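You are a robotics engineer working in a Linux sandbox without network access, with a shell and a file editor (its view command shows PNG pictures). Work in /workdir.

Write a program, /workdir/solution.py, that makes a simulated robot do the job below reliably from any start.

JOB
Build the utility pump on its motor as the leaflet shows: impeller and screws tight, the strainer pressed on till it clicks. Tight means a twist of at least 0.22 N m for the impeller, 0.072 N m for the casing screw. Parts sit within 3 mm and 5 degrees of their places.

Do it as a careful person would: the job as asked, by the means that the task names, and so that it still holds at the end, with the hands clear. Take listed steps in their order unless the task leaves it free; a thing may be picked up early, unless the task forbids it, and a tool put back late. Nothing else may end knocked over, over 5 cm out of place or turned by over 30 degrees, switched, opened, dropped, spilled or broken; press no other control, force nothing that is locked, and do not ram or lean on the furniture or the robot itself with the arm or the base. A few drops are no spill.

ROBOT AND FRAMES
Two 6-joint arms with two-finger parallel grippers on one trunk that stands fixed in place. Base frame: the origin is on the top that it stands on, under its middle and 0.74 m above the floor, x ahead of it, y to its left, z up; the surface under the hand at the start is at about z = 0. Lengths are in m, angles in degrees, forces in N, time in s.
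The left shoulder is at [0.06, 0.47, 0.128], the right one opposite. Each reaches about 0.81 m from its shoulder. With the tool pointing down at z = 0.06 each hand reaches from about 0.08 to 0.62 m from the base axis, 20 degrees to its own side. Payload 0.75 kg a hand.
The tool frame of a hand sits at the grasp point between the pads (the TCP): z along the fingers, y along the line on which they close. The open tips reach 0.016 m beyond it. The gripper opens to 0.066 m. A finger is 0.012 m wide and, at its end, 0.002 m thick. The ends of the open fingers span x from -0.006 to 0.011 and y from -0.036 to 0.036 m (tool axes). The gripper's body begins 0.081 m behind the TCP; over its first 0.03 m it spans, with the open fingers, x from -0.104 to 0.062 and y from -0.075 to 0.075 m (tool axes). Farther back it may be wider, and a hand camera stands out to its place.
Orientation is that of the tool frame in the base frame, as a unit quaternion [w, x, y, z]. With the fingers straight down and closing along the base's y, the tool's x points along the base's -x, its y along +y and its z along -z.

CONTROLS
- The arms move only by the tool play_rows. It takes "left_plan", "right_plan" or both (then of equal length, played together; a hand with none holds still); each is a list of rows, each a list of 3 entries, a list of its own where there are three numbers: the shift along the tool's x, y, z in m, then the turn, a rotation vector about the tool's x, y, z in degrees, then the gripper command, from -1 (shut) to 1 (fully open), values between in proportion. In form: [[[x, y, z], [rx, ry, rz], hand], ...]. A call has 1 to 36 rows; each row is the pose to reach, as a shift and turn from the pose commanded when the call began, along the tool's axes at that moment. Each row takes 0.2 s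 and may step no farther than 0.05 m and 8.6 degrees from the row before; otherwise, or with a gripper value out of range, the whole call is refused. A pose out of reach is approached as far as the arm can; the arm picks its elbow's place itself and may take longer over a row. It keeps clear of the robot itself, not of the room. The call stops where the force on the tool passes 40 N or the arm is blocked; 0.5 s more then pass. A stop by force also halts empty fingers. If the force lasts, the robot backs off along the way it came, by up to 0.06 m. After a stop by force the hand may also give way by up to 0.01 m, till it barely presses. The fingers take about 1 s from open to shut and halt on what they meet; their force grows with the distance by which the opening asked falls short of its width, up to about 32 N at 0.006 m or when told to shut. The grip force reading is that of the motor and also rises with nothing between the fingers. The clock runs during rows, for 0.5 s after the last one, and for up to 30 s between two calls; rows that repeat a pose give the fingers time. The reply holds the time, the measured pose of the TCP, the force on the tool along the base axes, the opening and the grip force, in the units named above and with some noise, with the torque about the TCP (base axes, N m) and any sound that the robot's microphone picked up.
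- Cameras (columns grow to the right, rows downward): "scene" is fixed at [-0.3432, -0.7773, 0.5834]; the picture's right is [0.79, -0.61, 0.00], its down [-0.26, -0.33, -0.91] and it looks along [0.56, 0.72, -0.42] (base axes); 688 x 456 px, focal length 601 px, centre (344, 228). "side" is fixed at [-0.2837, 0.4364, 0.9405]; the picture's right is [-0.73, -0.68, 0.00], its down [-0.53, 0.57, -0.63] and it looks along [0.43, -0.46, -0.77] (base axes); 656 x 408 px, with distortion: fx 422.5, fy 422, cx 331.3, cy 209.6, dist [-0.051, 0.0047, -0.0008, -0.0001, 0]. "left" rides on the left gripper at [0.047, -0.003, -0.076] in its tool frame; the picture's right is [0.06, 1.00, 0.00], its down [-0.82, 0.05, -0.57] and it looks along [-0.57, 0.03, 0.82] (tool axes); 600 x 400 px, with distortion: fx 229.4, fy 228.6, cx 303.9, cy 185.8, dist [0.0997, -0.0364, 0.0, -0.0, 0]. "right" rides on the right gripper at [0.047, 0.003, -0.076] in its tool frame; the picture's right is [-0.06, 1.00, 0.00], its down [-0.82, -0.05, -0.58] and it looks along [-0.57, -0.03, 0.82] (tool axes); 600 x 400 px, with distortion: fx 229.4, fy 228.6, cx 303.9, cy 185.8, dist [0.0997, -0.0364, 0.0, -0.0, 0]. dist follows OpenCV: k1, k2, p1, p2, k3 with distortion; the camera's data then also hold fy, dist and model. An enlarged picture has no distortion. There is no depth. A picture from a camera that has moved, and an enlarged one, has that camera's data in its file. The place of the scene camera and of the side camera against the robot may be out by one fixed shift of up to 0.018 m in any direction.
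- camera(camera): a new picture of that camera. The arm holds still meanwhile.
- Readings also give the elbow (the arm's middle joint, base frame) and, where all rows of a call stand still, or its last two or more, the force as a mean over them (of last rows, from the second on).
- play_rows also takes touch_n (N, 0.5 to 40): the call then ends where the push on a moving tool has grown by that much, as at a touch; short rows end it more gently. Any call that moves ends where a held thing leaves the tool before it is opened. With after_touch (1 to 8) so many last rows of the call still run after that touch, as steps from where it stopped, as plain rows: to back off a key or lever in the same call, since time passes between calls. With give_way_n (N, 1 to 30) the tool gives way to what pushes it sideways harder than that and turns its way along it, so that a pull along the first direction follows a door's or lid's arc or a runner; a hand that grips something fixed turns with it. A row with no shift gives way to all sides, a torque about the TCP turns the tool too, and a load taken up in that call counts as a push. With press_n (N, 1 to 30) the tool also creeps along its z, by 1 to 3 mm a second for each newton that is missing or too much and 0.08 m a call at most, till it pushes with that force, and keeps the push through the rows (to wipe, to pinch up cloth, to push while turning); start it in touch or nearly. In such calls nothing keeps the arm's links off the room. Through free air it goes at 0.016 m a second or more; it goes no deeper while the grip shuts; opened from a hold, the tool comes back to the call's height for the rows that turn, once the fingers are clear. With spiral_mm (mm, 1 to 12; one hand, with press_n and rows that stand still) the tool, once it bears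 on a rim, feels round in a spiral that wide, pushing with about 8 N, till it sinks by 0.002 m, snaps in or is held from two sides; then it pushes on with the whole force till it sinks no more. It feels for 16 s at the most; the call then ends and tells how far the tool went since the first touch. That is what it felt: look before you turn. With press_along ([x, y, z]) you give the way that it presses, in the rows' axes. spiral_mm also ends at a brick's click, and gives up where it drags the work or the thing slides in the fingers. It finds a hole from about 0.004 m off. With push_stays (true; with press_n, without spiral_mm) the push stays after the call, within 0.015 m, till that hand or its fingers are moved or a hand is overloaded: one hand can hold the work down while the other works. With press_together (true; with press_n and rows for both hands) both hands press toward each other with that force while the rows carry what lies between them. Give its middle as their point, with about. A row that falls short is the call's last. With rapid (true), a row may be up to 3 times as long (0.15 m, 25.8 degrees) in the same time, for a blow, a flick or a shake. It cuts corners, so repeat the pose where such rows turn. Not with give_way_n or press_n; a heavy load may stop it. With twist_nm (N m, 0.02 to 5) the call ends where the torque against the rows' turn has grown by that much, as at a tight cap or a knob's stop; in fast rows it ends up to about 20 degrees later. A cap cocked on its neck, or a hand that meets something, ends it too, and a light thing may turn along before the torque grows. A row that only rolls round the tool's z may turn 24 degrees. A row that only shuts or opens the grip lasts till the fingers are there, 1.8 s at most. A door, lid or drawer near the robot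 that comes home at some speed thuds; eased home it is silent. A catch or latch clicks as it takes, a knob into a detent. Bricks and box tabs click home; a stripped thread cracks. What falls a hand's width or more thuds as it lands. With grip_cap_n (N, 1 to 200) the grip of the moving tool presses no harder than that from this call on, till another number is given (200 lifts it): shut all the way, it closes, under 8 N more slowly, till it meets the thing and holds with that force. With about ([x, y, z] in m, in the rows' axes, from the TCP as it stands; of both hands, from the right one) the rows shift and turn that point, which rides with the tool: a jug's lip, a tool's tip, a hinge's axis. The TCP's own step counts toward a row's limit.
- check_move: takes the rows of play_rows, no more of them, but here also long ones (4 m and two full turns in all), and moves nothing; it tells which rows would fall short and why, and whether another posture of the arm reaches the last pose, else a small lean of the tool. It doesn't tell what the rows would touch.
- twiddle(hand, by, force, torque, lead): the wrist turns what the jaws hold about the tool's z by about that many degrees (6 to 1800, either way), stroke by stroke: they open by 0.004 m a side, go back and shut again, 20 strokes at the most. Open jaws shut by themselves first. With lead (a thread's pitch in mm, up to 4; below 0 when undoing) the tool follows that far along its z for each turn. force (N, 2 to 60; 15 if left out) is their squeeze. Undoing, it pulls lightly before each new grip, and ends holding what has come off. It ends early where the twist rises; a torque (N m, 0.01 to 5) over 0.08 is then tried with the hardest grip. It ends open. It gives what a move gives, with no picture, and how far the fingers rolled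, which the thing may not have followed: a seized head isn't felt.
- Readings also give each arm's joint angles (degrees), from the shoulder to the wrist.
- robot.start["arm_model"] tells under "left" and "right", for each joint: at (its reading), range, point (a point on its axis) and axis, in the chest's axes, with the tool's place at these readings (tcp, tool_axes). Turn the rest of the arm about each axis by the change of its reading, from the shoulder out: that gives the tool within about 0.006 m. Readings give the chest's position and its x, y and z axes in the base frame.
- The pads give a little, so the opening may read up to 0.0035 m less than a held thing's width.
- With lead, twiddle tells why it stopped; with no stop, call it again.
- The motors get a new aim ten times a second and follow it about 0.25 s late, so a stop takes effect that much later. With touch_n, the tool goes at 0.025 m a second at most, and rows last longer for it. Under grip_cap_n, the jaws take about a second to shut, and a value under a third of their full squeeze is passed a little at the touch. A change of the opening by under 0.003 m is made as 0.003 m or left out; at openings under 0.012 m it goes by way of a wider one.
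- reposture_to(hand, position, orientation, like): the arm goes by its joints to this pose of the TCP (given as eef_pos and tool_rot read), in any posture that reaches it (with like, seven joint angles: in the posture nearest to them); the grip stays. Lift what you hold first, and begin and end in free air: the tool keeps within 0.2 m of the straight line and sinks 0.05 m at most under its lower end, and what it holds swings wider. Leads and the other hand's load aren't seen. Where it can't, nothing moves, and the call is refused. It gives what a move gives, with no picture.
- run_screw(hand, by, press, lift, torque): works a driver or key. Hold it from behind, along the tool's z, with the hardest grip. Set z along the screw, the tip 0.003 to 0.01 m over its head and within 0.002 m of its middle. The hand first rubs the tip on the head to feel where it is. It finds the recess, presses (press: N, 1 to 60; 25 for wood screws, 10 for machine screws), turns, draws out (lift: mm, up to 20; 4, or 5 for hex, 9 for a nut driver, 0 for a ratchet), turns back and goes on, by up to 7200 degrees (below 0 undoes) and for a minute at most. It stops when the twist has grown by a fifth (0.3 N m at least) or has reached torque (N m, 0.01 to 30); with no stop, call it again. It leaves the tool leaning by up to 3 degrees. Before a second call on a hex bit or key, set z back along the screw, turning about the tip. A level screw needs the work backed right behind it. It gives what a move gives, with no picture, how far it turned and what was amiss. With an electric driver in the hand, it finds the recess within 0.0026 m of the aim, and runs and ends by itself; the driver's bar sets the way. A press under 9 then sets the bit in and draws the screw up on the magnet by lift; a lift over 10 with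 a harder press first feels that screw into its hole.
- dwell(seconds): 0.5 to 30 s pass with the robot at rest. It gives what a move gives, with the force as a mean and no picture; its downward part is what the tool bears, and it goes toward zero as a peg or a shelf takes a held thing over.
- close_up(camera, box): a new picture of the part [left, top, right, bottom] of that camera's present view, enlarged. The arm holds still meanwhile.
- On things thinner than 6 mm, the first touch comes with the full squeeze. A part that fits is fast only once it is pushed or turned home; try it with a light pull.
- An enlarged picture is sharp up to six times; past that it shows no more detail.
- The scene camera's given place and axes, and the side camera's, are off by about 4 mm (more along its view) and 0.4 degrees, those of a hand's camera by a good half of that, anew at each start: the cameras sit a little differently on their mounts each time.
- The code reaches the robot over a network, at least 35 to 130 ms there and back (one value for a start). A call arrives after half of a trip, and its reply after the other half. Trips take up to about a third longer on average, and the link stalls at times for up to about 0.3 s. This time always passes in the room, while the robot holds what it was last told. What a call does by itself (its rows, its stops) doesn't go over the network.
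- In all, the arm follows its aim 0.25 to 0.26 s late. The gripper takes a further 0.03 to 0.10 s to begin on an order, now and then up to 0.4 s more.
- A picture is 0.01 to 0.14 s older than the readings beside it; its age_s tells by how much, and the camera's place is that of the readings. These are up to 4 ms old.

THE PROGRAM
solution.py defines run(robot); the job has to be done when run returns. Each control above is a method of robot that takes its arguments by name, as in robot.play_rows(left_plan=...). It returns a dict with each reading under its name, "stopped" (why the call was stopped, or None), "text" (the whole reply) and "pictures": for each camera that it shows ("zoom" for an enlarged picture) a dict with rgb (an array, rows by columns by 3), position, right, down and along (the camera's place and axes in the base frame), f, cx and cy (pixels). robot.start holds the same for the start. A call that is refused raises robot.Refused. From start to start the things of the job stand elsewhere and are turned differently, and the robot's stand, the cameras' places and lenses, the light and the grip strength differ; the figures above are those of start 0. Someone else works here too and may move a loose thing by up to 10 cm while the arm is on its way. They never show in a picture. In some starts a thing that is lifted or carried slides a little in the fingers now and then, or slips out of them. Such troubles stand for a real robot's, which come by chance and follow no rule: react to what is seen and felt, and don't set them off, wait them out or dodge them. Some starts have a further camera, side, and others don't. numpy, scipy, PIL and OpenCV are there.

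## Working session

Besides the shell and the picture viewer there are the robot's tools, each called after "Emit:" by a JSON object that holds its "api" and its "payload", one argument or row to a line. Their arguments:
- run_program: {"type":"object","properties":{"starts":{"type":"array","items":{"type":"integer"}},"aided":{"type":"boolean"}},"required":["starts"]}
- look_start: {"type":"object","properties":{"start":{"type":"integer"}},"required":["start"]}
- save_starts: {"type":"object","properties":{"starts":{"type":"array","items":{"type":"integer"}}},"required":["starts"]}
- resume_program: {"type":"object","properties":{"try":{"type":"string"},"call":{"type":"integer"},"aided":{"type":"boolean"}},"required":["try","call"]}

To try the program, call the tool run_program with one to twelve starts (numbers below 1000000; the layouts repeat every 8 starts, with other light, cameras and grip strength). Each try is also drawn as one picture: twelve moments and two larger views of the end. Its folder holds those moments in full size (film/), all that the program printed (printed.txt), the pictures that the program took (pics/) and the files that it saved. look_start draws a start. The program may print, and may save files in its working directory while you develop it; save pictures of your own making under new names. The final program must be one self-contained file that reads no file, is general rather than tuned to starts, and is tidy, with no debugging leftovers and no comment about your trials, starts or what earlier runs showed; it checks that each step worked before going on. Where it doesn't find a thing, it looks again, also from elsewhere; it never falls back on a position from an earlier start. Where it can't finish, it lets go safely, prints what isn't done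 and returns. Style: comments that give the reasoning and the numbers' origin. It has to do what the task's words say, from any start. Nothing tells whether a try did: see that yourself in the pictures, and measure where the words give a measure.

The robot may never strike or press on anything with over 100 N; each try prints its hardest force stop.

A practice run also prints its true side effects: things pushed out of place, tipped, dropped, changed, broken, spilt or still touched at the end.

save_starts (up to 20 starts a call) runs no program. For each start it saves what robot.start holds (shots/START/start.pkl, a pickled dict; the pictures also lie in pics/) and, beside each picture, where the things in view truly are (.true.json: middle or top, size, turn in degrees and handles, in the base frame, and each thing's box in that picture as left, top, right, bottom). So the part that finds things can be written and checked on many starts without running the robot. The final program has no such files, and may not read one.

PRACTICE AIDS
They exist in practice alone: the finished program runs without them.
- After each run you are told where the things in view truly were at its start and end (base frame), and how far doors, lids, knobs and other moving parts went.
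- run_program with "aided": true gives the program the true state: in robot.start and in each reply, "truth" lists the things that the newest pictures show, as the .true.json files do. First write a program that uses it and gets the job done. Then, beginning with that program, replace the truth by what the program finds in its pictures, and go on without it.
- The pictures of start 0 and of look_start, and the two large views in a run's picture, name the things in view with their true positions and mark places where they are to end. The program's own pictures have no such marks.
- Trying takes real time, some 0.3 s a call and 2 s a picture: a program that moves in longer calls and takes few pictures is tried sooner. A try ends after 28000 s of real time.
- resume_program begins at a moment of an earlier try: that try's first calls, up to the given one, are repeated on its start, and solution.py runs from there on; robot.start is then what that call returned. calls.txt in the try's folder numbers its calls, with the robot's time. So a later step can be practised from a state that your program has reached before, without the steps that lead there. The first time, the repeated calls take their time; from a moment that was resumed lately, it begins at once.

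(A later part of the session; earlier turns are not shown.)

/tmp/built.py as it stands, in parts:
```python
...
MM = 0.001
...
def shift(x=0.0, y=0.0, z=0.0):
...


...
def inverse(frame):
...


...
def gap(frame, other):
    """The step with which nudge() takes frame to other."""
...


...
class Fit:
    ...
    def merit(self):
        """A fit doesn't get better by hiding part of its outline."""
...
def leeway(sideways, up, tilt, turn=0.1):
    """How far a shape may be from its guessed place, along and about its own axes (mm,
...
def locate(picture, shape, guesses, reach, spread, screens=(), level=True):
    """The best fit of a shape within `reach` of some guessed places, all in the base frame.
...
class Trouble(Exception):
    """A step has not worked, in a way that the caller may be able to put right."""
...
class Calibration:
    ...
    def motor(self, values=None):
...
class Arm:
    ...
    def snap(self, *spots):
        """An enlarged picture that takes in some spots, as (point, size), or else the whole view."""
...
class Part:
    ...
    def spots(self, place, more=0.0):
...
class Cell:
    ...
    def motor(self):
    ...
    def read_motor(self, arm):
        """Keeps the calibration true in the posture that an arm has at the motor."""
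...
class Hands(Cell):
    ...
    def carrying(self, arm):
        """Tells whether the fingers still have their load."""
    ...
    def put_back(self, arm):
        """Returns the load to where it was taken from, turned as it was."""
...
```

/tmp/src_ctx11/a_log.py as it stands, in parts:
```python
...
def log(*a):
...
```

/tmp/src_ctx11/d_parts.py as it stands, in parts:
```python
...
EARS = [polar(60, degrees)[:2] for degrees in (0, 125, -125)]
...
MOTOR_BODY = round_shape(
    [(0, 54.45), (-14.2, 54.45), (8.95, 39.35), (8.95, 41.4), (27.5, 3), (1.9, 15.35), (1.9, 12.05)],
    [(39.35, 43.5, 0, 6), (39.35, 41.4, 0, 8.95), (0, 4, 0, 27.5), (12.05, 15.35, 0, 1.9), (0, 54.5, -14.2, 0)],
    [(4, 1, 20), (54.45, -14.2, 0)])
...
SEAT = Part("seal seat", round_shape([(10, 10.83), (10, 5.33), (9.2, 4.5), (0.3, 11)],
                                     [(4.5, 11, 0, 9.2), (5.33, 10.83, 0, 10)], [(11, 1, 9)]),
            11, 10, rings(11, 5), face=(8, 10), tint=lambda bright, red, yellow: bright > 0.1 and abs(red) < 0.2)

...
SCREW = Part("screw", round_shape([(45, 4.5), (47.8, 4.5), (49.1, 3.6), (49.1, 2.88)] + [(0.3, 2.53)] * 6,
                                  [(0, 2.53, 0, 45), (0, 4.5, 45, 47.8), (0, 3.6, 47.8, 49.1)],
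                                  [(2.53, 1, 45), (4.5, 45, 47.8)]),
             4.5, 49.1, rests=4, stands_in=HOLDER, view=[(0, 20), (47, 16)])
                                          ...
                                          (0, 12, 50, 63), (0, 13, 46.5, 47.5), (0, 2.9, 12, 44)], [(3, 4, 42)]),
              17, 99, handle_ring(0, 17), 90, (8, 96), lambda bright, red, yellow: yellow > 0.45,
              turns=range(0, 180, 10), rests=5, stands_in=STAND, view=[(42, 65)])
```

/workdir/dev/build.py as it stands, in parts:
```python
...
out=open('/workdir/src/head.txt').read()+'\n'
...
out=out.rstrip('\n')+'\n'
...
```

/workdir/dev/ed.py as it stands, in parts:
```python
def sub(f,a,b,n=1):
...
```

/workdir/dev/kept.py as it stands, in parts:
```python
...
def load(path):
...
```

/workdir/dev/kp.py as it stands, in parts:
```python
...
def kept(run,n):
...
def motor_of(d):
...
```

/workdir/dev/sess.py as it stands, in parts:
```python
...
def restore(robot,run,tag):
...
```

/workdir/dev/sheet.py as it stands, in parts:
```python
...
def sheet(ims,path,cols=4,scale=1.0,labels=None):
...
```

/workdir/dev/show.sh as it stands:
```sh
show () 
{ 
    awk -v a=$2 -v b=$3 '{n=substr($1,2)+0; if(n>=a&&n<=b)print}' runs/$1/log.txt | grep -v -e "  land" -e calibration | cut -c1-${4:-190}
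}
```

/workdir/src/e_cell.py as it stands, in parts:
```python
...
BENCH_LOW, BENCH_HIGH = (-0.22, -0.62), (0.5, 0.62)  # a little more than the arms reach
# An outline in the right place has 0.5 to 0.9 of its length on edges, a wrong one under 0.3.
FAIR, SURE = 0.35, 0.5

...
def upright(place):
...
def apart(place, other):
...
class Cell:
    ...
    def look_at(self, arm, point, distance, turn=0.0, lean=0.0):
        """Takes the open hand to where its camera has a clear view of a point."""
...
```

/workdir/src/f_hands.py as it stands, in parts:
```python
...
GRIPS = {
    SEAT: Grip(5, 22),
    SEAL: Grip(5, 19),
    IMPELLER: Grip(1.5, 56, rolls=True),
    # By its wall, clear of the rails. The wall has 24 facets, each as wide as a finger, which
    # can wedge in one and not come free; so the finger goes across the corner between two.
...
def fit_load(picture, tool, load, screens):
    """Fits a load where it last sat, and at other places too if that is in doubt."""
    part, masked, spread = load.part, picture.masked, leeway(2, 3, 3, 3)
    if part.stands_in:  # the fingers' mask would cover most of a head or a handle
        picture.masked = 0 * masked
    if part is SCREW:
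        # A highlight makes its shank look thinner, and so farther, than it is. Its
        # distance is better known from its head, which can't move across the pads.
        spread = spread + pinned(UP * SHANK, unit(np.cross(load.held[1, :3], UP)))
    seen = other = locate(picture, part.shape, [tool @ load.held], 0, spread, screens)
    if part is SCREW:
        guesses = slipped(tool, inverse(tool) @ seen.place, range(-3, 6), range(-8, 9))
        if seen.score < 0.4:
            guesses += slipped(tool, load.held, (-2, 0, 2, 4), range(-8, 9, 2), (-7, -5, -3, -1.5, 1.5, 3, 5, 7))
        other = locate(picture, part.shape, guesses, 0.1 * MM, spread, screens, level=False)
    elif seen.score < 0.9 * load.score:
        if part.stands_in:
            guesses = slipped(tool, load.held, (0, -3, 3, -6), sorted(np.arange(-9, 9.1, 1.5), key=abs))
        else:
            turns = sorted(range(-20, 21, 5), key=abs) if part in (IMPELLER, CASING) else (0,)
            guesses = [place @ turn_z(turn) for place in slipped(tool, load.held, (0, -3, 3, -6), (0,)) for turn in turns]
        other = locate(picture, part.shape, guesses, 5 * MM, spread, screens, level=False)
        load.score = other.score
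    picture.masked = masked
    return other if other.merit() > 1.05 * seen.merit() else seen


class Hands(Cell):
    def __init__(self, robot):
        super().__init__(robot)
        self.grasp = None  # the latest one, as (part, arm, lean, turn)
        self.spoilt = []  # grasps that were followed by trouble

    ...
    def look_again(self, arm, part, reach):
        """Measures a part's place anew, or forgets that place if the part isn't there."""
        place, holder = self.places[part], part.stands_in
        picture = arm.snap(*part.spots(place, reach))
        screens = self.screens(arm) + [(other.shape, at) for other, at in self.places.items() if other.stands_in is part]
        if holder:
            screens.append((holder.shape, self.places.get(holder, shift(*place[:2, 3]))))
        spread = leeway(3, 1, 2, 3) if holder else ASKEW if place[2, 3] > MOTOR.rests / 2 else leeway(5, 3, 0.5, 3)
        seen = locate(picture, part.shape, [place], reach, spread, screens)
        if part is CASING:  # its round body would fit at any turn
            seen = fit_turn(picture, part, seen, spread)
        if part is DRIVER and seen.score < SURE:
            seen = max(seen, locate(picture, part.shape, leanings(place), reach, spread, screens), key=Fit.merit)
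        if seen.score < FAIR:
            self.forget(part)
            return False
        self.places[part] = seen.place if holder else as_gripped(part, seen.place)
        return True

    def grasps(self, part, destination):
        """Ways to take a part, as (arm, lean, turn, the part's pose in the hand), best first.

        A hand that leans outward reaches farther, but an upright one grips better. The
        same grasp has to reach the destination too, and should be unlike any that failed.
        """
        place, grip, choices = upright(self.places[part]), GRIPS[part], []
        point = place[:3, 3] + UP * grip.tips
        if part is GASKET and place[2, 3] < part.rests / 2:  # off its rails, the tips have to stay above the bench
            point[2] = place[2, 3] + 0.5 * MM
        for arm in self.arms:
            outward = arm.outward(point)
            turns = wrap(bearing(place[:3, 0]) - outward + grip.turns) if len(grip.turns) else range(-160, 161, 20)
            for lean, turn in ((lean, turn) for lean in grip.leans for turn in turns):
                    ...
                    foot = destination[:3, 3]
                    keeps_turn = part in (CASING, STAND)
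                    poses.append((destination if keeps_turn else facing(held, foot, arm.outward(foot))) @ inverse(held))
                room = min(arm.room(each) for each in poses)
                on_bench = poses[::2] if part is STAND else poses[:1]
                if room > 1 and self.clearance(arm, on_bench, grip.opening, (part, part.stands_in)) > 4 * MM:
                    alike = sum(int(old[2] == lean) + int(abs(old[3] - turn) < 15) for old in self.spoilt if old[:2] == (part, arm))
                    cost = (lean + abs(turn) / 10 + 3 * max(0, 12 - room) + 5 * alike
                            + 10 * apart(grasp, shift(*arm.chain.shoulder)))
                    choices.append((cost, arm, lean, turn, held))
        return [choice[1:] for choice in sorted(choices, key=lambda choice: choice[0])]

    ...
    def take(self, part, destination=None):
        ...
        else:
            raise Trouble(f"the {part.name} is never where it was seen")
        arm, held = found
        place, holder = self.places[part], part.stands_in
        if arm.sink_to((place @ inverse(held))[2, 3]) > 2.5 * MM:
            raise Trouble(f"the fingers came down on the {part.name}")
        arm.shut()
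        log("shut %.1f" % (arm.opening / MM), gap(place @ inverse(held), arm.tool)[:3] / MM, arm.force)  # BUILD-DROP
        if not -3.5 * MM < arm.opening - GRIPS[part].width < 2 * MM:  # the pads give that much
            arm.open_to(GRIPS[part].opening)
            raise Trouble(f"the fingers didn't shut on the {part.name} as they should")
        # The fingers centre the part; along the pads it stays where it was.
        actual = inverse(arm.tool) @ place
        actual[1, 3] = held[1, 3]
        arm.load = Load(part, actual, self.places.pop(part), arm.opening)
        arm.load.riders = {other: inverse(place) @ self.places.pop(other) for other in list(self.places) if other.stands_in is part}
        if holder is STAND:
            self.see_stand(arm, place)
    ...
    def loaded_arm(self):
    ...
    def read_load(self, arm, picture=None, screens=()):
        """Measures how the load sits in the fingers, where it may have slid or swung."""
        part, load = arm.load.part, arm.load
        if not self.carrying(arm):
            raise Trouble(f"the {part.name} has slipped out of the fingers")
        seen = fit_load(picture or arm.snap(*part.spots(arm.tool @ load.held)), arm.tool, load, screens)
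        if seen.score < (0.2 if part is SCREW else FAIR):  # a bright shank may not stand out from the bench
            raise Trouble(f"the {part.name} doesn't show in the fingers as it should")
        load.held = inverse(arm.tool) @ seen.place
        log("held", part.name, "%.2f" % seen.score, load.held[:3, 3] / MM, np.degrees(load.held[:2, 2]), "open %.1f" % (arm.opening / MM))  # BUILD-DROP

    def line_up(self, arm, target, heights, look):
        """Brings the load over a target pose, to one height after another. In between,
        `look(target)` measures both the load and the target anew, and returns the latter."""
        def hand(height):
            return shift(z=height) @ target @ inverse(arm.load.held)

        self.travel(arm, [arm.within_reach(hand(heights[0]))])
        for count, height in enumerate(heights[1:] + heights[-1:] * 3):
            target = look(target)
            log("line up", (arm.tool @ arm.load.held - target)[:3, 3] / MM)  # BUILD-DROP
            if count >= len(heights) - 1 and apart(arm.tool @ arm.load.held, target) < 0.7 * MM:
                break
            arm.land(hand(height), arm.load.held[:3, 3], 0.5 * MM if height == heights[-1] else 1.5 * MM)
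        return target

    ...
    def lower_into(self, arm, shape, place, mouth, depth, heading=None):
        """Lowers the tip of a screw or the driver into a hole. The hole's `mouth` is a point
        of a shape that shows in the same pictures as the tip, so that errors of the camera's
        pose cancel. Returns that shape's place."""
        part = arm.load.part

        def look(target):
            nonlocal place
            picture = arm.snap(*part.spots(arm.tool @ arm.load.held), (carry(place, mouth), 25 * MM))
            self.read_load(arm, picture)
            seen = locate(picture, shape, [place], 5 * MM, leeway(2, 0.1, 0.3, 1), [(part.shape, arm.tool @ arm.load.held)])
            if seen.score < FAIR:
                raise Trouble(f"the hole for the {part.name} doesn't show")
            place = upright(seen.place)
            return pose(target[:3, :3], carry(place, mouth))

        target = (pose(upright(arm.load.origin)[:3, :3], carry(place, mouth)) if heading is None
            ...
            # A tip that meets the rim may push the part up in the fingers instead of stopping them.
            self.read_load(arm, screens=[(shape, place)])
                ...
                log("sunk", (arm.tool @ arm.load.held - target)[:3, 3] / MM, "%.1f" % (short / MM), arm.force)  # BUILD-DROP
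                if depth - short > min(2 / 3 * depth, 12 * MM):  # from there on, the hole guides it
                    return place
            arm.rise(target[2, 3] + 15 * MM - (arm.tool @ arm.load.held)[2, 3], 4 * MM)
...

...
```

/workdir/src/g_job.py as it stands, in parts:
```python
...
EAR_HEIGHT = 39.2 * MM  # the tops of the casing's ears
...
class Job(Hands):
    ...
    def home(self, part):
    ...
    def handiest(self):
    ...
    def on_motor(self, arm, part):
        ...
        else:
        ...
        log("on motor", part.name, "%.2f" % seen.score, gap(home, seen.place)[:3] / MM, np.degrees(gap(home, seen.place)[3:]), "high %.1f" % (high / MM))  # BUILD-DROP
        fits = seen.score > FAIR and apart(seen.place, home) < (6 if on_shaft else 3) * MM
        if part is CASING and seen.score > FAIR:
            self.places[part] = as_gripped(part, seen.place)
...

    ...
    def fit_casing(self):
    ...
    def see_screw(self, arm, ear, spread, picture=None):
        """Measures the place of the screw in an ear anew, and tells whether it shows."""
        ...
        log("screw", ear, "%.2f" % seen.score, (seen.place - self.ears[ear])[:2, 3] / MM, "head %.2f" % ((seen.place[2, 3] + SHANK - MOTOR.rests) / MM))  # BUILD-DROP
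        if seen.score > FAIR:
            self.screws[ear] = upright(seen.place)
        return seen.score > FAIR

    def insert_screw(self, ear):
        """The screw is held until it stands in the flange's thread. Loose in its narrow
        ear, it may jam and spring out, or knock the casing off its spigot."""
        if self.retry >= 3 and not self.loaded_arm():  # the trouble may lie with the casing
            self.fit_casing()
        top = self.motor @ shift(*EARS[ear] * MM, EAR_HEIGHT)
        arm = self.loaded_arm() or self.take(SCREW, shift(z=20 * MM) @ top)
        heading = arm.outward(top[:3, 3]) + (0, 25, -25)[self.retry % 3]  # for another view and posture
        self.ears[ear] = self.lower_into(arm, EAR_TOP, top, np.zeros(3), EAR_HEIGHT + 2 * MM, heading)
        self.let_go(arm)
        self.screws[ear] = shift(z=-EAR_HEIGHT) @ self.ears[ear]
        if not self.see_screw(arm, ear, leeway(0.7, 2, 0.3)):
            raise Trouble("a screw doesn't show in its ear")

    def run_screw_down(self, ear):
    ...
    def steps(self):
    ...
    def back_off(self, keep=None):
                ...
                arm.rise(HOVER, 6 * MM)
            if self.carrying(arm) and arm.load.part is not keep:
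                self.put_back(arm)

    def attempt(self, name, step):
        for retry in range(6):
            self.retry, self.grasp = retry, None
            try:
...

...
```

```bash
cd /workdir; cat > dev/scores.py <<'E'
import sys,re,glob,collections,numpy as np
R=collections.defaultdict(list)
for run in sys.argv[1:]:
  for d in sorted(glob.glob('/workdir/runs/%s_*'%run)):
    L=open(d+'/log.txt').read().split('\n')
    for i,l in enumerate(L):
        m=re.match(r'\[(\d+) \d+s\] (on motor|held) ([a-z\' ]+) (\d\.\d+)',l)
        if m: R[m.group(2)+' '+m.group(3)].append((float(m.group(4)),d.split('start')[1],m.group(1)))
        m=re.match(r'\[(\d+) \d+s\] screw \d (\d\.\d+)',l)
        if m: R['screw in ear'].append((float(m.group(2)),d.split('start')[1],m.group(1)))
        if 'line up' in l and 'locate' in L[i-1] and 'held' in L[i-2]:
            R['hole for '+L[i-2].split('held ')[1].split()[0]].append((float(L[i-1].split('locate ')[1].split()[0]),d.split('start')[1],l[1:].split()[0]))
for k,v in sorted(R.items()):
    v.sort(); print(k,len(v),'median',v[len(v)//2][0],' '.join('%.2f(%s:%s)'%x for x in v[:5]))
E
python3 dev/scores.py 063 073; python3 - <<'E'
import sys,glob,cv2; sys.path[:0]=['/workdir/dev']
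from sheet import sheet
fs=[sorted(glob.glob('/workdir/runs/073_start%d/seen/%04d*.jpg'%(s,n)))[-1] for s,n in ((100,183),(100,187),(102,344))]
sheet([cv2.imread(f)[...,::-1] for f in fs],'/workdir/v/a.png',3,0.9)
E
source dev/show.sh; show 073_start102 335 365 130 | grep -v locate | head -12
```

```text
held casing 86 median 0.62 0.47(74:356) 0.48(90:368) 0.50(90:371) 0.51(74:361) 0.52(75:400)
held gasket 56 median 0.58 0.50(100:323) 0.51(100:317) 0.52(100:327) 0.53(105:283) 0.53(73:264)
held impeller 51 median 0.59 0.54(106:222) 0.56(106:218) 0.56(71:189) 0.56(71:192) 0.56(74:226)
held screw 420 median 0.6 0.20(71:398) 0.21(71:368) 0.21(71:435) 0.22(71:443) 0.22(71:446)
held screwdriver 297 median 0.66 0.57(100:1021) 0.57(100:931) 0.57(100:941) 0.58(100:903) 0.58(100:918)
held seal seat 51 median 0.55 0.49(82:157) 0.50(102:129) 0.50(106:161) 0.51(102:124) 0.51(106:157)
held shaft seal 64 median 0.63 0.50(100:217) 0.51(100:202) 0.52(106:189) 0.52(90:193) 0.52(90:201)
held strainer 43 median 0.56 0.39(74:945) 0.41(90:1010) 0.42(90:1015) 0.45(74:952) 0.51(111:1028)
hole for screw 268 median 0.51 0.36(72:535) 0.37(72:446) 0.37(72:453) 0.37(72:532) 0.37(72:546)
hole for screwdriver 73 median 0.61 0.40(78:909) 0.41(103:1029) 0.43(102:893) 0.44(102:890) 0.44(70:811)
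hole for strainer 43 median 0.65 0.50(109:844) 0.52(101:828) 0.53(101:825) 0.54(108:950) 0.55(101:819)
on motor casing 33 median 0.59 0.13(75:381) 0.14(75:450) 0.14(75:664) 0.15(75:556) 0.54(106:595)
on motor gasket 48 median 0.74 0.53(109:262) 0.56(77:272) 0.59(101:248) 0.59(106:289) 0.62(72:311)
on motor impeller 48 median 0.64 0.58(72:235) 0.59(100:258) 0.59(71:199) 0.60(72:275) 0.61(100:302)
on motor seal seat 26 median 0.5 0.35(100:183) 0.37(100:189) 0.39(104:178) 0.40(100:187) 0.41(105:179)
on motor shaft seal 26 median 0.56 0.19(110:257) 0.50(74:211) 0.53(100:235) 0.53(106:206) 0.53(72:209)
on motor strainer 38 median 0.68 0.50(105:1113) 0.52(103:1077) 0.54(110:980) 0.55(78:953) 0.59(73:1062)
screw in ear 806 median 0.57 0.10(106:441) 0.16(72:490) 0.35(73:829) 0.36(102:754) 0.37(77:764)
[335 444s]   push 5 [-0.37 -0.13  1.37] [ 3.1 10.4  4.1]
[336 446s]   push 10 [-0.67 -0.29  0.96] [ 3.3 10.5  7.7]
[337 447s]   push 15 [-0.83 -0.19  0.37] [ 0.3 -3.5  3.5]
[344 454s] on motor casing 0.59 [0.02 0.57 0.43] [0.1  0.31 6.3 ] high 0.7
[344 454s] TROUBLE fit the casing the casing doesn't show on the motor as it should
[352 466s] on motor casing 0.61 [-0.26  0.19  0.19] [-0.15  0.72  6.19] high 0.8
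[354 470s] approach casing left lean 0 turn -1
[361 478s] shut 37.6 [ 0.39 -0.86  0.63] [ 0.81 -0.8   3.92]
[365 481s] held casing 0.59 [ 2.97 -0.22 53.89] [0.78 0.27] open 37.6
[365 481s] line up [-0.69  2.11 49.23]
```

View /workdir/v/a.png

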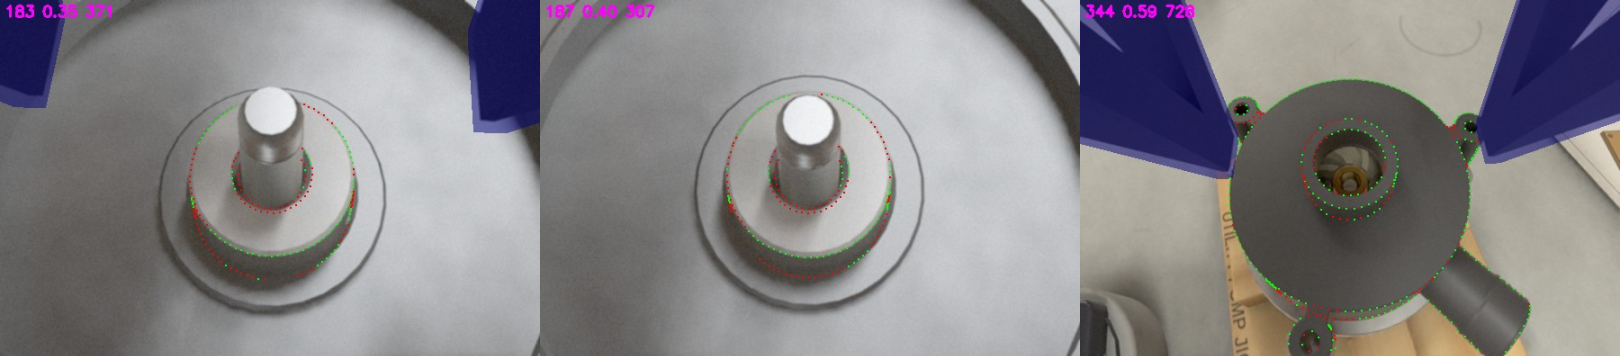

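```bash
cd /workdir; source dev/show.sh; show 073_start110 195 300 110 | grep -v locate | head -64; echo; show 073_start111 770 800 120 | grep -v locate | head
```

```text
[196 197s] held shaft seal 0.66 [ 1.71 -0.   20.22] [0.09 0.35] open 17.8
[197 197s] line up [ 0.33 -0.6  21.76]
[198 199s]   push 0 [-0.39  2.45 16.42] [-3.2 13.9  0.3]
[199 200s]   push 0 [-0.42  2.32 16.31] [ 1.1 -1.1 13.9]
[204 204s] held shaft seal 0.58 [ 1.62  0.02 20.78] [-1.96  0.33] open 17.8
[205 204s] line up [ 0.33  1.29 40.24]
[208 208s] held shaft seal 0.64 [ 1.69  0.   20.3 ] [-0.15  0.38] open 17.8
[209 208s] line up [-0.08  0.11 24.3 ]
[210 210s]   push 0 [-1.08  3.32 16.23] [-2.2 11.8 -2.4]
[211 211s]   push 0 [-0.73  1.88 16.29] [-0.6  3.7  9.8]
[216 215s] held shaft seal 0.58 [ 1.61  0.03 20.81] [-1.98  0.28] open 17.8
[217 215s] line up [-0.14  0.92 40.91]
[223 225s] held shaft seal 0.66 [ 1.72  0.03 20.19] [0.19 0.22] open 17.8
[224 225s] line up [-0.09  0.42 22.72]
[225 227s]   push 0 [-1.77  2.96 16.3 ] [-2.7 13.4  0.6]
[226 228s]   push 0 [-1.77  2.76 16.3 ] [-1.8  6.9 11.5]
[231 232s] held shaft seal 0.59 [ 1.65  0.04 20.68] [-1.88  0.21] open 17.8
[232 232s] line up [-1.14  2.39 40.05]
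[238 242s] held shaft seal 0.67 [ 1.72  0.04 20.18] [0.23 0.18] open 17.8
[239 242s] line up [ 0.01  0.57 22.25]
[240 244s]   push 0 [-1.79  2.63 16.14] [-3.  12.5  0.5]
[241 245s]   push 0 [-1.79  2.43 16.14] [ 0.8 -1.2 14.7]
[243 248s] TROUBLE fit the shaft seal the shaft seal keeps coming down on a rim
[257 265s] on motor shaft seal 0.19 [-1.45  2.12  2.5 ] [ 0.01  0.01 -0.  ] high -1.5
[259 270s] approach shaft seal left lean 0 turn 18
[267 278s] shut 18.2 [ 0.45 -1.71  2.04] [ 0.01 -4.15  2.79]
[271 282s] held shaft seal 0.61 [ 3.13  0.04 18.76] [0.36 0.09] open 17.8
[272 282s] line up [-4.22  3.78 45.92]
[275 287s] held shaft seal 0.64 [ 3.08  0.04 19.  ] [0.07 0.13] open 17.8
[276 287s] line up [ 0.28  0.07 21.71]
[277 289s]   push 0 [-0.22 -0.25 14.99] [ 1.9 -6.1  5.6]
[278 290s]   push 0 [-0.12 -1.13 10.75] [ 3.2 -8.1  8. ]
[279 292s]   push 0 [-0.11 -0.97  9.2 ] [ 2.4 -8.6 11.1]
[280 293s]   push 5 [-0.07 -0.9   9.06] [ 1.8 -5.1 17.9]
[281 294s]   push 10 [-0.05 -0.82  8.89] [ 0.6 -1.  19.6]
[282 296s]   push 15 [ 0.06  0.12 -0.21] [ 1.6 -4.6 13. ]
[283 297s]   push 15 [-0.14 -0.07 -1.41] [ 2.9 -6.3 18. ]
[288 301s] on motor shaft seal 0.56 [-0.02  0.13 -1.18] [ 0.35  0.02 -0.01] high -1.3
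[288 301s] CHECKPOINT s2 call 288
[288 301s] === STEP 3 screw the impeller on cpu 43
[290 305s] approach impeller left lean 0 turn -1
[296 311s] shut 55.8 [-0.18 -1.09  0.22] [ 0.69 -3.46  6.62]
[300 318s] held impeller 0.61 [ 0.32  0.03 17.5 ] [0.12 0.11] open 55.8

[778 990s] screw 2 0.61 [-1.37  0.88] head 42.32
[785 999s] TROUBLE run the third screw down the fingers missed a screw's head
[791 1005s] screw 2 0.76 [-1.07  1.02] head 42.18
```

```bash
cd /workdir; awk '($1>=194 && $1<=199)||($1>=206&&$1<=211)||($1>=273&&$1<=278){printf "%s n%s aim %.2f %.2f %.2f  lag %.2f %.2f %.2f %.2f %.2f F %s %s %s\n",$1,$3,$5,$6,$8,$4-$10,$5-$11,$6-$12,$7-$13,$8-$14,$17,$18,$19}' runs/073_start110/moves.txt; sed -n '/^class Arm/,$p' src/c_arm.py | sed -n '/def lead/,/def sink(/p' | head -150
```

```text
194 n6 aim 17.39 79.41 79.24  lag 0.01 -0.27 -0.60 0.22 0.11 F -0.6 3.5 0.4
195 n6 aim 17.49 79.34 79.17  lag 0.15 -0.61 -0.36 -0.04 0.06 F 0.8 -1.8 3.4
198 n4 aim 19.34 77.73 81.10  lag 0.15 -0.01 -1.10 -0.02 0.17 F -3.2 13.9 0.3
199 n4 aim 19.51 78.50 80.15  lag 0.19 0.19 -0.39 -0.11 -0.67 F 1.1 -1.1 13.9
206 n6 aim 17.55 79.23 79.36  lag 0.05 -0.38 -0.38 0.29 0.19 F 2.0 -3.0 3.4
207 n6 aim 17.54 79.34 79.37  lag 0.14 -0.25 -0.29 0.09 0.04 F 1.9 -2.3 4.3
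210 n4 aim 19.05 77.70 81.25  lag 0.10 -0.22 -1.22 0.07 0.18 F -2.2 11.8 -2.4
211 n4 aim 19.30 78.88 79.83  lag 0.08 0.05 -0.06 0.11 -0.84 F -0.6 3.7 9.8
273 n6 aim 18.87 77.04 82.10  lag 0.19 -0.52 0.25 0.06 -0.34 F 1.0 -0.4 4.2
274 n6 aim 19.54 77.00 82.05  lag 0.23 -0.57 0.15 0.10 -0.20 F 1.6 -0.8 3.1
277 n4 aim 19.47 78.17 80.64  lag 0.17 -0.74 0.16 0.02 -0.19 F 1.9 -6.1 5.6
278 n4 aim 19.68 79.13 79.46  lag 0.18 -0.59 0.41 -0.02 -0.27 F 3.2 -8.1 8.0
    def lead(self, joints, moving=None):
        """How far the aim has to be ahead of the joints, against their sag and, if they are
        `moving` by a step (as in a landing, if none is given), their friction."""
        moving = self.run_up(joints) if moving is None else moving
        out = np.linalg.norm((self.chain.forward(joints)[:3, 3] - self.chain.shoulder)[:2])
        return self.trim + SAG * out + FRICTION / 2 * np.clip(moving / np.radians(0.25), -1, 1)

    def strain(self, joints, force, point):
        """How much farther it has to be ahead for a point of the hand to exert a force."""
        frame, moves = self.chain.walk(joints + self.errors()[1])
        own = force @ frame[:3, :3]
        return GIVE * (moves.T @ np.r_[own, np.cross(point, own)])

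    # ----- moving

    def rows(self, aims, grip):
        start = self.chain.forward(self.aim)
        rows, last = [], np.zeros(3)
        for aim in aims:
            step = gap(start, self.chain.forward(aim))
            turn = np.degrees(step[3:])
            if np.linalg.norm(turn - last) > 180:  # past half a turn, a rotation vector flips over
                turn = turn - 360 * unit(turn)
            rows.append([step[:3].tolist(), turn.tolist(), grip])
            last = turn
        return rows

    def play(self, aims, opening=None, **options):
        """Runs through a list of aims, with more rows put in wherever a step is too long.
        Tells whether it got to the end without a stop."""
        if opening is not None and self.load is None:
            self.grip = float(np.clip(2 * opening / OPENING - 1, -1, 1))
        path, last = [], self.aim
        for aim in aims:
            step = gap(self.chain.forward(last), self.chain.forward(aim))
            most = 23.5 if np.array_equal(aim[:5], last[:5]) else 7.8  # a pure roll may be faster
            count = int(max(np.linalg.norm(step[:3]) / 0.042, np.degrees(np.linalg.norm(step[3:])) / most)) + 1
            path += [last + (aim - last) * (i + 1) / count for i in range(count)]
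            last = aim
        for first in range(0, len(path), 36):
            piece = path[first:first + 36]
            try:
                self.note(self.robot.play_rows(**{self.name + "_plan": self.rows(piece, self.grip)}, **options))
            except self.robot.Refused as refusal:
                raise Trouble(f"a move of the {self.name} arm was refused: {refusal}")
            self.aim = piece[-1]
            self.clicked = self.clicked or any(sound in self.reply["text"] for sound in ("click", "snap"))
            self.adrift = self.adrift or "out of reach" in self.reply["text"]
            keep_move(self, piece)  # BUILD-DROP
            if self.reply["stopped"] or np.abs(self.aim - self.joints).max() > np.radians(8):
                log("STOPPED", np.degrees(self.aim - self.joints), self.force)  # BUILD-DROP
                # After a stop, or a pose that it could not reach, the robot aims where it is.
                self.aim, self.adrift = self.joints.copy(), True
                return False
        return True

    def must_play(self, aims, opening=None):
        if not self.play(aims, opening):
            raise Trouble(f"the {self.name} arm was stopped on its way")

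    def anchor(self):
        """Sets the robot's aim to a known one that holds the hand where it is."""
        self.trim = np.zeros(6)
        aim = self.joints + self.lead(self.joints, 0.0)
        place = self.chain.forward(aim)
        x, y, z, w = Rotation.from_matrix(place[:3, :3]).as_quat()
        try:
            self.note(self.robot.reposture_to(
                hand=self.name, position=place[:3, 3].tolist(), orientation=[w, x, y, z],
                like=list(self.reply[self.name + "_joint angles"])))
        except self.robot.Refused:
            log("anchor refused")  # BUILD-DROP
            return  # landings will trim the difference away
        self.aim, self.adrift = (self.joints.copy(), True) if self.reply["stopped"] else (aim, False)

    def would_reach(self, path):
        """Asks the robot whether it would meet itself, or its mast, along a path."""
        picked = path[::-1][::len(path) // 36 + 1][::-1]
        rows = self.rows([joints + self.lead(joints, 0.0) for joints in picked], self.grip)
        try:
            return "fall short" not in self.robot.check_move(**{self.name + "_plan": rows})["text"]
        except self.robot.Refused:
            return False

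    def line(self, goal, start):
        """Joint angles along the straight way to a pose, or None if that leaves the reach."""
        end = self.joints_for(goal)
        if self.chain.room(end) < 0:
            return None
        origin, path = self.tool_at(start)[:3, 3], []
        count = int(max(np.linalg.norm(goal[:3, 3] - origin) / 0.036, np.degrees(abs(end - start)[5]) / 14,
                        np.degrees(np.linalg.norm(gap(self.tool_at(start), goal)[3:])) / 7)) + 1
        for share in np.arange(1, count + 1) / count:
            between = start + (end - start) * share
            here = pose(self.tool_at(between)[:3, :3], origin + (goal[:3, 3] - origin) * share)
            path.append(self.joints_for(here, between))
            if self.chain.room(path[-1]) < min(-4, self.chain.room(start) - 2):
                return None
        return path

    def follow(self, path, opening=None):
        """Goes through a list of joint angles, to within some millimetres."""
        steps = np.diff([self.joints] + path, axis=0)
        aims = [joints + self.lead(joints, step) for joints, step in zip(path, steps)]
        self.must_play(aims + aims[-1:], opening)

    def land(self, goal, point=(0, 0, 0), within=0.5 * MM):
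        """Brings a point of the hand over its place in `goal` despite the joints' friction.

        Friction holds each joint up to 0.6 degrees short of its aim, but alike each time
        if it comes from the same side. So the hand comes in from above, the way it will go
        on, and does so again with the aim moved by what it missed.
        """
        joints = self.joints_for(goal)
        if self.chain.room(joints) < 0:
            raise Trouble(f"the {self.name} arm can't reach {goal[:3, 3].round(2)}")
        run_up = self.run_up(joints)
        # The robot re-solves its joints only for a change of about 1 mm; a roll forces it to.
        roll = ROLL * np.radians(3)
        for attempt in range(6):
            aim = joints + self.lead(joints)
            self.must_play([aim - run_up * a - roll * b for a, b in
                            ((1, 1), (1, 1), (0.35, 0.75), (0.17, 0.5), (0.06, 0.25), (0, 0))])
            miss = carry(self.tool, point) - carry(goal, point)
            turn = np.degrees(np.linalg.norm(gap(goal, self.tool)[3:]))
            log("  land", miss / MM, "%.2f" % turn, np.degrees(self.trim), self.force)  # BUILD-DROP
            harmless = np.clip(miss[2], -1.5 * MM, 3 * MM)  # the height comes in jumps, and matters less
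            if (np.hypot(*miss[:2]) < within * (1 + 0.15 * attempt) and miss[2] == harmless and turn < 0.8) or attempt == 5:
                return
            missing = joints + self.shifting(joints, UP * harmless / 2) - self.joints
            # Only the first miss is taken in full; a later one may be a joint that has stuck.
            self.trim = self.trim + missing * (1.0 if attempt == 0 and np.linalg.norm(miss - UP * harmless) > 1.5 * MM else 0.6)
            if np.abs(self.trim).max() > np.radians(3.5):  # more than sag and friction explain
                self.adrift = True
                raise Trouble(f"something holds the {self.name} hand back")

    def sink(self, depth, pace=3 * MM, **options):
```

```bash
cd /workdir; python3 - <<'E'
import re,glob
for d in sorted(glob.glob('/workdir/runs/063_*')+glob.glob('/workdir/runs/073_*')):
    if d.endswith('t71'): continue
    L=open(d+'/log.txt').read().split('\n'); seq=[]; out=[]
    for i,l in enumerate(L):
        if 'approach screw ' in l or 'STEP 9' in l:
            if seq: out.append(seq)
            seq=[]
        m=re.match(r'\[(\d+) \d+s\] held screw (\S+) \[(.*?)\] \[(.*?)\]',l)
        if m: seq.append((int(m.group(1)),float(L[i-2].split('locate ')[1].split()[0]),float(L[i-1].split('locate ')[1].split()[0]),float(m.group(4).split()[0])))
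    for seq in out:
        if any(abs(a[3]-b[3])>2.5 for a,b in zip(seq[:-2],seq[1:-1])): print(d[-3:],seq[0][0],' '.join('%.2f/%.2f:%.1f'%x[1:] for x in seq[:8]))
E
sed -n '/^class Fit/,/^def /p' src/b_vision.py | head -24
```

```text
t70 437 0.27/0.42:-4.1 0.39/0.74:1.1 0.76/0.78:1.1 0.76/0.77:1.0 0.68/0.68:0.6
t72 429 0.45/0.46:-14.7 0.31/0.33:-14.8 0.34/0.35:-14.8 0.43/0.43:-14.9 0.40/0.42:-11.0 0.25/0.38:-14.9 0.41/0.41:-14.9 0.47/0.47:-14.9
t90 408 0.54/0.54:-14.0 0.40/0.41:-13.0 0.41/0.41:-13.0 0.45/0.45:-13.0 0.47/0.47:-13.0 0.38/0.39:-9.9 0.33/0.50:-12.9 0.44/0.44:-12.9
102 400 0.42/0.64:-6.4 0.27/0.34:-0.5 0.41/0.63:-6.6 0.54/0.55:-6.5 0.57/0.57:-6.7 0.48/0.50:-3.6
106 376 0.66/0.66:-14.7 0.32/0.35:-6.8 0.41/0.75:-14.8 0.50/0.51:-14.8 0.56/0.56:-14.9 0.48/0.47:-11.6
class Fit:
    """A shape's place, the share of its outline that lies on edges, and how many points."""

    def __init__(self, place, score, count, weight=None):
        self.place, self.score, self.count, self.weight = place, score, count, weight

    def merit(self):
        """A fit doesn't get better by hiding part of its outline."""
        return self.score * np.sqrt(self.count)


def leeway(sideways, up, tilt, turn=0.1):
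```

```bash
cd /workdir; awk '{n=substr($1,2)+0; if(n>=770&&n<=786)print}' runs/073_start111/log.txt | grep -v -e locate -e calibration | cut -c1-130; awk '($1>=774 && $1<=786){printf "%s n%s lag %.2f %.2f %.2f %.2f %.2f open %s F %s %s %s\n",$1,$3,$4-$10,$5-$11,$6-$12,$7-$13,$8-$14,$16,$17,$18,$19}' runs/073_start111/moves.txt; sed -n '/def come_down/,$p' src/c_arm.py | head -75
```

```text
[770 980s]   land [ 0.31 -0.29 -0.53] 0.18 [-0.    0.48 -0.78 -0.18  0.24 -0.16] [ 1.2 -5.3  4.8]
[778 990s] screw 2 0.61 [-1.37  0.88] head 42.32
[780 993s]   land [ 1.25 -0.47  0.89] 0.19 [-0.    0.48 -0.78 -0.18  0.24 -0.16] [ 0.8 -0.3  3. ]
[781 995s]   land [-0.37 -0.14 -1.19] 0.14 [ 0.12  0.45 -0.68 -0.27  0.24 -0.04] [ 2.4 -4.7  5. ]
[785 999s] TROUBLE run the third screw down the fingers missed a screw's head
774 n2 lag -0.14 -1.33 -0.47 -0.09 -0.03 open 0.0078 F 1.19 -7.94 0.92
775 n9 lag -0.42 -1.42 -0.47 -0.26 0.00 open 0.0078 F -2.8 6.7 0.0
776 n10 lag -0.24 -1.33 -0.53 -0.26 0.00 open 0.0148 F -0.8 -2.2 -0.4
777 n1 lag -0.28 -1.26 -0.65 -0.14 0.05 open 0.0148 F -0.21 0.9 -1.46
779 n2 lag 0.04 -1.11 -1.84 -0.07 0.36 open 0.0150 F -0.8 3.6 -6.2
780 n6 lag 0.35 -0.53 -0.15 -0.19 -0.05 open 0.0148 F 0.8 -0.3 3.0
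781 n6 lag 0.19 -0.52 -0.51 -0.04 0.27 open 0.0148 F 2.4 -4.7 5.0
782 n1 lag 0.17 -0.56 -0.62 -0.04 0.30 open 0.0148 F 1.7 -5.8 3.9
783 n1 lag -0.01 -1.16 -0.51 -0.18 -0.33 open 0.0148 F -1.9 12.4 -4.4
784 n2 lag 0.01 -1.05 -0.41 -0.08 -0.08 open 0.0000 F -0.14 4.23 -1.6
785 n2 lag 0.00 -1.09 -0.31 -0.07 -0.24 open 0.0200 F -0.14 3.72 -1.85
786 n2 lag -0.00 -1.07 -0.36 -0.07 -0.34 open 0.0260 F -0.96 8.56 -3.27
    def come_down(self, goal, point, height):
        """Lands a point of the hand at a height over its place in `goal`, and sinks from
        there. Tells how far it stays short."""
        self.land(shift(z=height) @ goal, point, 0.8 * MM)
        return self.sink_to(carry(goal, point)[2], point)

    def settle(self, goal, point, height):
        """Comes down anew if a stroke has drawn the hand off its place. A small correction
        would not do: the joints stick, and then jump."""
        if np.abs(carry(self.tool, point) - carry(goal, point)).max() > 2 * MM:
            self.rise(height)
            self.come_down(goal, point, height)
            self.relax()

    def relax(self):
        """Takes back the aim's lead against friction, which shaking would turn into a drift."""
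        self.play([self.aim - self.lead(self.joints) + self.lead(self.joints, 0.0)])

    @property
    def rolled(self):
        """How far the wrist is turned clockwise, as seen from above."""
        return float(np.degrees(self.aim @ self.clockwise))

    def roll_to(self, degrees, pace=23.0, opening=None, **options):
        """Rolls the wrist, by `pace` degrees a row, after the fingers have moved."""
        turn = self.clockwise * np.radians(degrees - self.rolled)
        count = int(abs(degrees - self.rolled) / pace) + 1
        shares = np.arange(1 if opening is None else 0, count + 1) / count
        return self.play([self.aim + turn * share for share in shares], opening, **options)

    def open_to(self, opening):
        self.play([self.aim] * 2, opening)

    def shut(self, force=200):
        self.play([self.aim] * 2, 0.0, grip_cap_n=force)

    def hold_still(self):
        """After a fast move the arm swings for another 0.3 s."""
        self.play([self.aim])

    # ----- looking

    def view(self, target, distance, heading, lean):
        """The hand's pose from which the camera sees a point past the finger tips: these
        are 8 degrees from the camera's axis, and the point is put at 17."""
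        result = hand_pose((0, 0, 0), heading, lean)
        sight = result[:3, :3] @ self.mount[:3, :3] @ spin([np.radians(17), 0, 0])[:, 2]
        result[:3, 3] = target - sight * distance - result[:3, :3] @ self.mount[:3, 3]
        return result

    def snap(self, *spots):
        """An enlarged picture that takes in some spots, as (point, size), or else the whole view."""
        whole = np.array(np.shape(self.lens["rgb"])[1::-1])
        corners = [] if spots else [(0, 0), whole]
        for point, size in spots:
            here = carry(inverse(self.camera_at(self.joints)), point)
            flat, reach = here[:2] / max(here[2], 0.02), size / 2 / max(here[2], 0.02)
            k1, k2 = self.lens.get("dist", (0, 0))[:2]
            bent = flat * (1 + k1 * min(flat @ flat, 2) + k2 * min(flat @ flat, 2) ** 2)
            corners += [(self.lens["cx"], self.lens["cy"]) + self.lens["f"] * (bent + more) for more in (-reach, reach)]
        half = whole / 2 * np.clip(np.max(np.ptp(corners, axis=0) / whole), 1 / 6, 1)  # sharp up to six times
        middle = np.clip((np.min(corners, 0) + np.max(corners, 0)) / 2, half, whole - half)
        box = np.rint(np.r_[middle - half, middle + half]).astype(int).tolist()
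        picture = Picture(self.robot.close_up(camera=self.name, box=box)["pictures"]["zoom"])
        given = picture.frame @ inverse(self.given_mount)
        if self.pictured is not None:  # a joint may have slipped on since the last picture
            self.joints = self.joints + np.linalg.solve(self.chain.walk(self.joints)[1], gap(self.pictured, given))
        self.pictured, picture.frame = given, self.camera_at(self.joints)
        picture.joints = self.joints  # BUILD-DROP
        self.mask_fingers(picture)
        keep_picture(self, picture)  # BUILD-DROP
        return picture

    def mask_fingers(self, picture):
        picture.masked[:] = 0
```

```bash
cd /workdir; cp -r src /tmp/src_ctx12; cat > /tmp/e1.py <<'E'
import sys; sys.path[:0]=['/workdir/dev']
from ed import sub
sub('f_hands.py','''                            + 10 * apart(grasp, shift(*arm.chain.shoulder)))''','''                            + 80 * apart(grasp, shift(*arm.chain.shoulder)))''')
sub('f_hands.py','''        A hand that leans outward reaches farther, but an upright one grips better. The
        same grasp has to reach the destination too, and should be unlike any that failed.
''','''        A hand that leans outward reaches farther, but an upright one grips better, and the
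        far arm would have to squeeze past the mast. The same grasp has to reach the
        destination too, and should be unlike any that failed.
''')
sub('f_hands.py','''        self.spoilt = []  # grasps that were followed by trouble''','''        self.spoilt = []  # grasps in the present step that were followed by trouble''')
sub('g_job.py','''    def attempt(self, name, step):
''','''    def attempt(self, name, step):
        self.spoilt = []
''')
sub('f_hands.py','''        if not -3.5 * MM < arm.opening - GRIPS[part].width < 2 * MM:  # the pads give that much
''','''        # The pads give by up to 3.5 mm. A screw that is gripped low wouldn't reach its thread.
        sagged = part is SCREW and (place @ inverse(held) - arm.tool)[2, 3] > 2.4 * MM
        if sagged or not -3.5 * MM < arm.opening - GRIPS[part].width < 2 * MM:
''')
sub('f_hands.py','''                if depth - short > min(2 / 3 * depth, 12 * MM):  # from there on, the hole guides it
''','''                if short < 3.3 * MM:
''')
sub('f_hands.py','''        part = arm.load.part

        def look(target):
            nonlocal place
''','''        part, found = arm.load.part, False

        def look(target):
            nonlocal place, found
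''')
sub('f_hands.py','''            if seen.score < FAIR:
                raise Trouble(f"the hole for the {part.name} doesn't show")
            place = upright(seen.place)
''','''            if seen.score > FAIR:
                place, found = upright(seen.place), True
            elif seen.score < FAINT or not found:  # close up, the load and its shadow hide much of it
                raise Trouble(f"the hole for the {part.name} doesn't show")
''')
sub('e_cell.py','''# An outline in the right place has 0.5 to 0.9 of its length on edges, a wrong one under 0.3.
FAIR, SURE = 0.35, 0.5''','''# An outline in the right place has 0.5 to 0.9 of its length on edges, and less against a
# background of its own shade. The best of many wrong places has up to 0.3.
FAINT, FAIR, SURE = 0.2, 0.35, 0.5''')
sub('f_hands.py','(0.2 if part is SCREW else FAIR)','(FAINT if part is SCREW else FAIR)')
sub('f_hands.py','''    return other if other.merit() > 1.05 * seen.merit() else seen''','''    return other if other.merit() > (1.05 if other.score > 0.45 else 1.6) * seen.merit() else seen''')
sub('f_hands.py','''            if count >= len(heights) - 1 and apart(arm.tool @ arm.load.held, target) < 0.7 * MM:
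                break
''','''            # A lean put right on the way down would reverse a joint, and swerve the hand by 3 mm.
            askew = np.degrees(np.linalg.norm(gap(hand(height), arm.tool)[3:]))
            if count >= len(heights) - 1 and apart(arm.tool @ arm.load.held, target) < 0.7 * MM and askew < 1.1:
                break
''')
sub('d_parts.py','yellow > 0.45','yellow > 0.1')
sub('d_parts.py','bright > 0.1 and abs(red) < 0.2','bright > 0.03 and abs(red) < 0.2')
sub('g_job.py','''        fits = seen.score > FAIR and apart(seen.place, home) < (6 if on_shaft else 3) * MM
''','''        least = 0.26 if part is SEAT else FAIR  # the seat is white, on bare aluminium
        fits = seen.score > least and apart(seen.place, home) < (6 if on_shaft else 3) * MM
''')
sub('g_job.py','''        if self.retry >= 3 and not self.loaded_arm():  # the trouble may lie with the casing
            self.fit_casing()
        top = self.motor @ shift(*EARS[ear] * MM, EAR_HEIGHT)
''','''        top = self.motor @ shift(*EARS[ear] * MM, EAR_HEIGHT)
        self.ears[ear], self.screws[ear] = top, shift(z=-EAR_HEIGHT) @ top
        if self.retry and not self.loaded_arm():
            self.look_at(self.handiest(), top[:3, 3], 0.16)
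            if self.see_screw(self.handiest(), ear, leeway(1.5, 2, 0.3)):  # an earlier try has left one there
                return
            if self.retry >= 3:  # the trouble may lie with the casing
                self.fit_casing()
''')
E
python3 /tmp/e1.py; python3 dev/build.py; cat > /tmp/t1.py <<'E'
import sys,re; sys.path[:0]=['/workdir/dev']
from kp import *
# the seat's score on pictures of the bare motor
for run in ('073_start100','073_start104','073_start105','073_start101','073_start110'):
    L=open('/workdir/runs/%s/log.txt'%run).read().split('\n'); out=[]
    n1=[int(l[1:].split()[0]) for l in L if 'STEP 1 ' in l][0]
    for f in sorted(glob.glob('/workdir/runs/%s/kept/*.pkl'%run)):
        n=int(f[-8:-4])
        if n>n1-60: break
        p=kept(run,n); home=motor_of(p.d)
        if np.linalg.norm(p.frame[:3,3]-home[:3,3])>0.22 or n<20: continue
        try: s=locate(p,SEAT.shape,[home@shift(z=m*MM) for m in (0,3,6,10,14)],1.5*MM,leeway(0.7,3,0.3,4),[(MOTOR_BODY,home)]); out.append('%.2f'%s.score)
        except Exception as e: pass
    print(run,out)
E
python3 /tmp/t1.py
```

```text
2206 lines; longest 132
073_start100 ['0.25', '0.20', '0.35', '0.09', '0.20', '0.32']
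073_start104 ['0.27', '0.28', '0.37', '0.29', '0.18', '0.36']
073_start105 ['0.29', '0.18', '0.35', '0.15', '0.22', '0.46']
073_start101 ['0.20']
073_start110 ['0.29', '0.22', '0.36', '0.12', '0.20', '0.36']
```

```bash
cd /workdir; python3 - <<'E'
import sys; sys.path[:0]=['/workdir/dev']
from ed import sub
sub('g_job.py','''            if self.carrying(arm) and arm.load.part is not keep:
                self.put_back(arm)
''','''            if self.carrying(arm) and arm.load.part is not keep:
                self.brought.discard(arm.load.part)
                self.put_back(arm)
''')
E
grep -h "CHECKPOINT s0 " runs/073_start10[05]/log.txt; grep -h "CHECKPOINT s5 " runs/073_start106/log.txt; cat > solution.py <<'E'
import sys; sys.path[:0]=['/workdir/src','/workdir/dev']
from drive import *
def run(robot):
    robot=Spy(robot); c=restore(robot,'073_start105','s0')
    arm=c.handiest()
    for d,t in ((0.2,0),(0.15,0),(0.17,30),(0.13,-30)):
        c.look_at(arm,c.motor[:3,3],d,t); c.read_motor(arm)
        for part in (SEAT,SEAL):
            home=c.home(part); p=arm.snap(*part.spots(home,10*MM))
            s=locate(p,part.shape,[home@shift(z=m*MM) for m in (0,3,6,10,14)],1.5*MM,leeway(0.7,3,0.3,4),[(MOTOR_BODY,c.motor)])
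            print(part.name,'%.2f'%s.score,((s.place-home)[:3,3]/MM).round(1))
E
```

```text
[146 136s] CHECKPOINT s0 call 146
[142 125s] CHECKPOINT s0 call 142
[359 469s] CHECKPOINT s5 call 359
```

Emit:
{"api": "resume_program", "payload": {
  "try": "073_start105",
  "call": 142
}}

```text
start 105: the program ran to its end; ended at 141 s after 22 calls; force stops 0; side effects: none; picture: runs/074_start105/film.png
truly, at the start (base frame, m): seal seat middle [0.008, 0.202, 0.005], turned -55.0 degrees; shaft seal middle [0.176, 0.189, 0.006], turned -99.0 degrees; casing gasket middle [0.249, 0.423, 0.016], turned -83.0 degrees; volute casing middle [0.189, -0.217, 0.025], turned -84.0 degrees; impeller middle [0.261, 0.263, 0.006], turned -94.0 degrees; casing screw middle [0.055, -0.118, 0.029], turned -82.0 degrees; casing screw middle [0.06, -0.158, 0.029], turned -82.0 degrees; casing screw middle [0.066, -0.198, 0.029], turned -82.0 degrees; inlet strainer middle [0.196, -0.399, 0.012], turned -112.0 degrees; gasket rest middle [0.249, 0.423, 0.007], turned -83.0 degrees; stubby screwdriver middle [0.02, -0.31, 0.054], turned 61.0 degrees; driver holder middle [0.02, -0.313, 0.018], turned -109.0 degrees
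truly, at the end (base frame, m): seal seat middle [0.008, 0.202, 0.005], turned -55.0 degrees; shaft seal middle [0.176, 0.189, 0.006], turned -99.0 degrees; casing gasket middle [0.249, 0.423, 0.016], turned -83.0 degrees; volute casing middle [0.189, -0.217, 0.025], turned -84.0 degrees; impeller middle [0.261, 0.263, 0.006], turned -94.0 degrees; casing screw middle [0.055, -0.118, 0.029], turned -82.0 degrees; casing screw middle [0.06, -0.158, 0.029], turned -82.0 degrees; casing screw middle [0.066, -0.198, 0.029], turned -82.0 degrees; inlet strainer middle [0.196, -0.399, 0.012], turned -112.0 degrees; screw holder middle [0.06, -0.158, 0.012], turned -82.0 degrees; leaflet middle [0.483, -0.071, 0.133], turned -106.0 degrees; stubby screwdriver middle [0.02, -0.31, 0.054], turned 61.0 degrees; driver holder middle [0.02, -0.313, 0.018], turned -109.0 degrees; gasket rest middle [0.249, 0.423, 0.007], turned -83.0 degrees
seal seat 0.22 [-0.6  2.8  9. ]
shaft seal 0.10 [-1.6  0.8 -0.9]
seal seat 0.27 [-0.5  2.3  7.7]
shaft seal 0.10 [ 0.7  1.9 -1.4]
seal seat 0.27 [-1.7  2.1  8.8]
shaft seal 0.10 [-2.6  0.4  0.3]
seal seat 0.23 [0.1 2.2 6.8]
shaft seal 0.11 [-0.9  1.9 -2.2]
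```

```bash
cd /workdir; python3 - <<'E'
import sys; sys.path[:0]=['/workdir/dev']
from ed import sub
sub('g_job.py','''        least = 0.26 if part is SEAT else FAIR  # the seat is white, on bare aluminium
''','''        # The white seat shows faintly on the bare aluminium, but nothing else fits right at its place.
        least = FAINT if part is SEAT and np.linalg.norm((seen.place - home)[:3, 3]) < 1.3 * MM else FAIR
''')
E
cat > solution.py <<'E'
import sys; sys.path[:0]=['/workdir/src','/workdir/dev']
from drive import *
def run(robot):
    robot=Spy(robot); c=restore(robot,'073_start106','s5'); steps(c,6,8)
E
```

```text
(no output)
```

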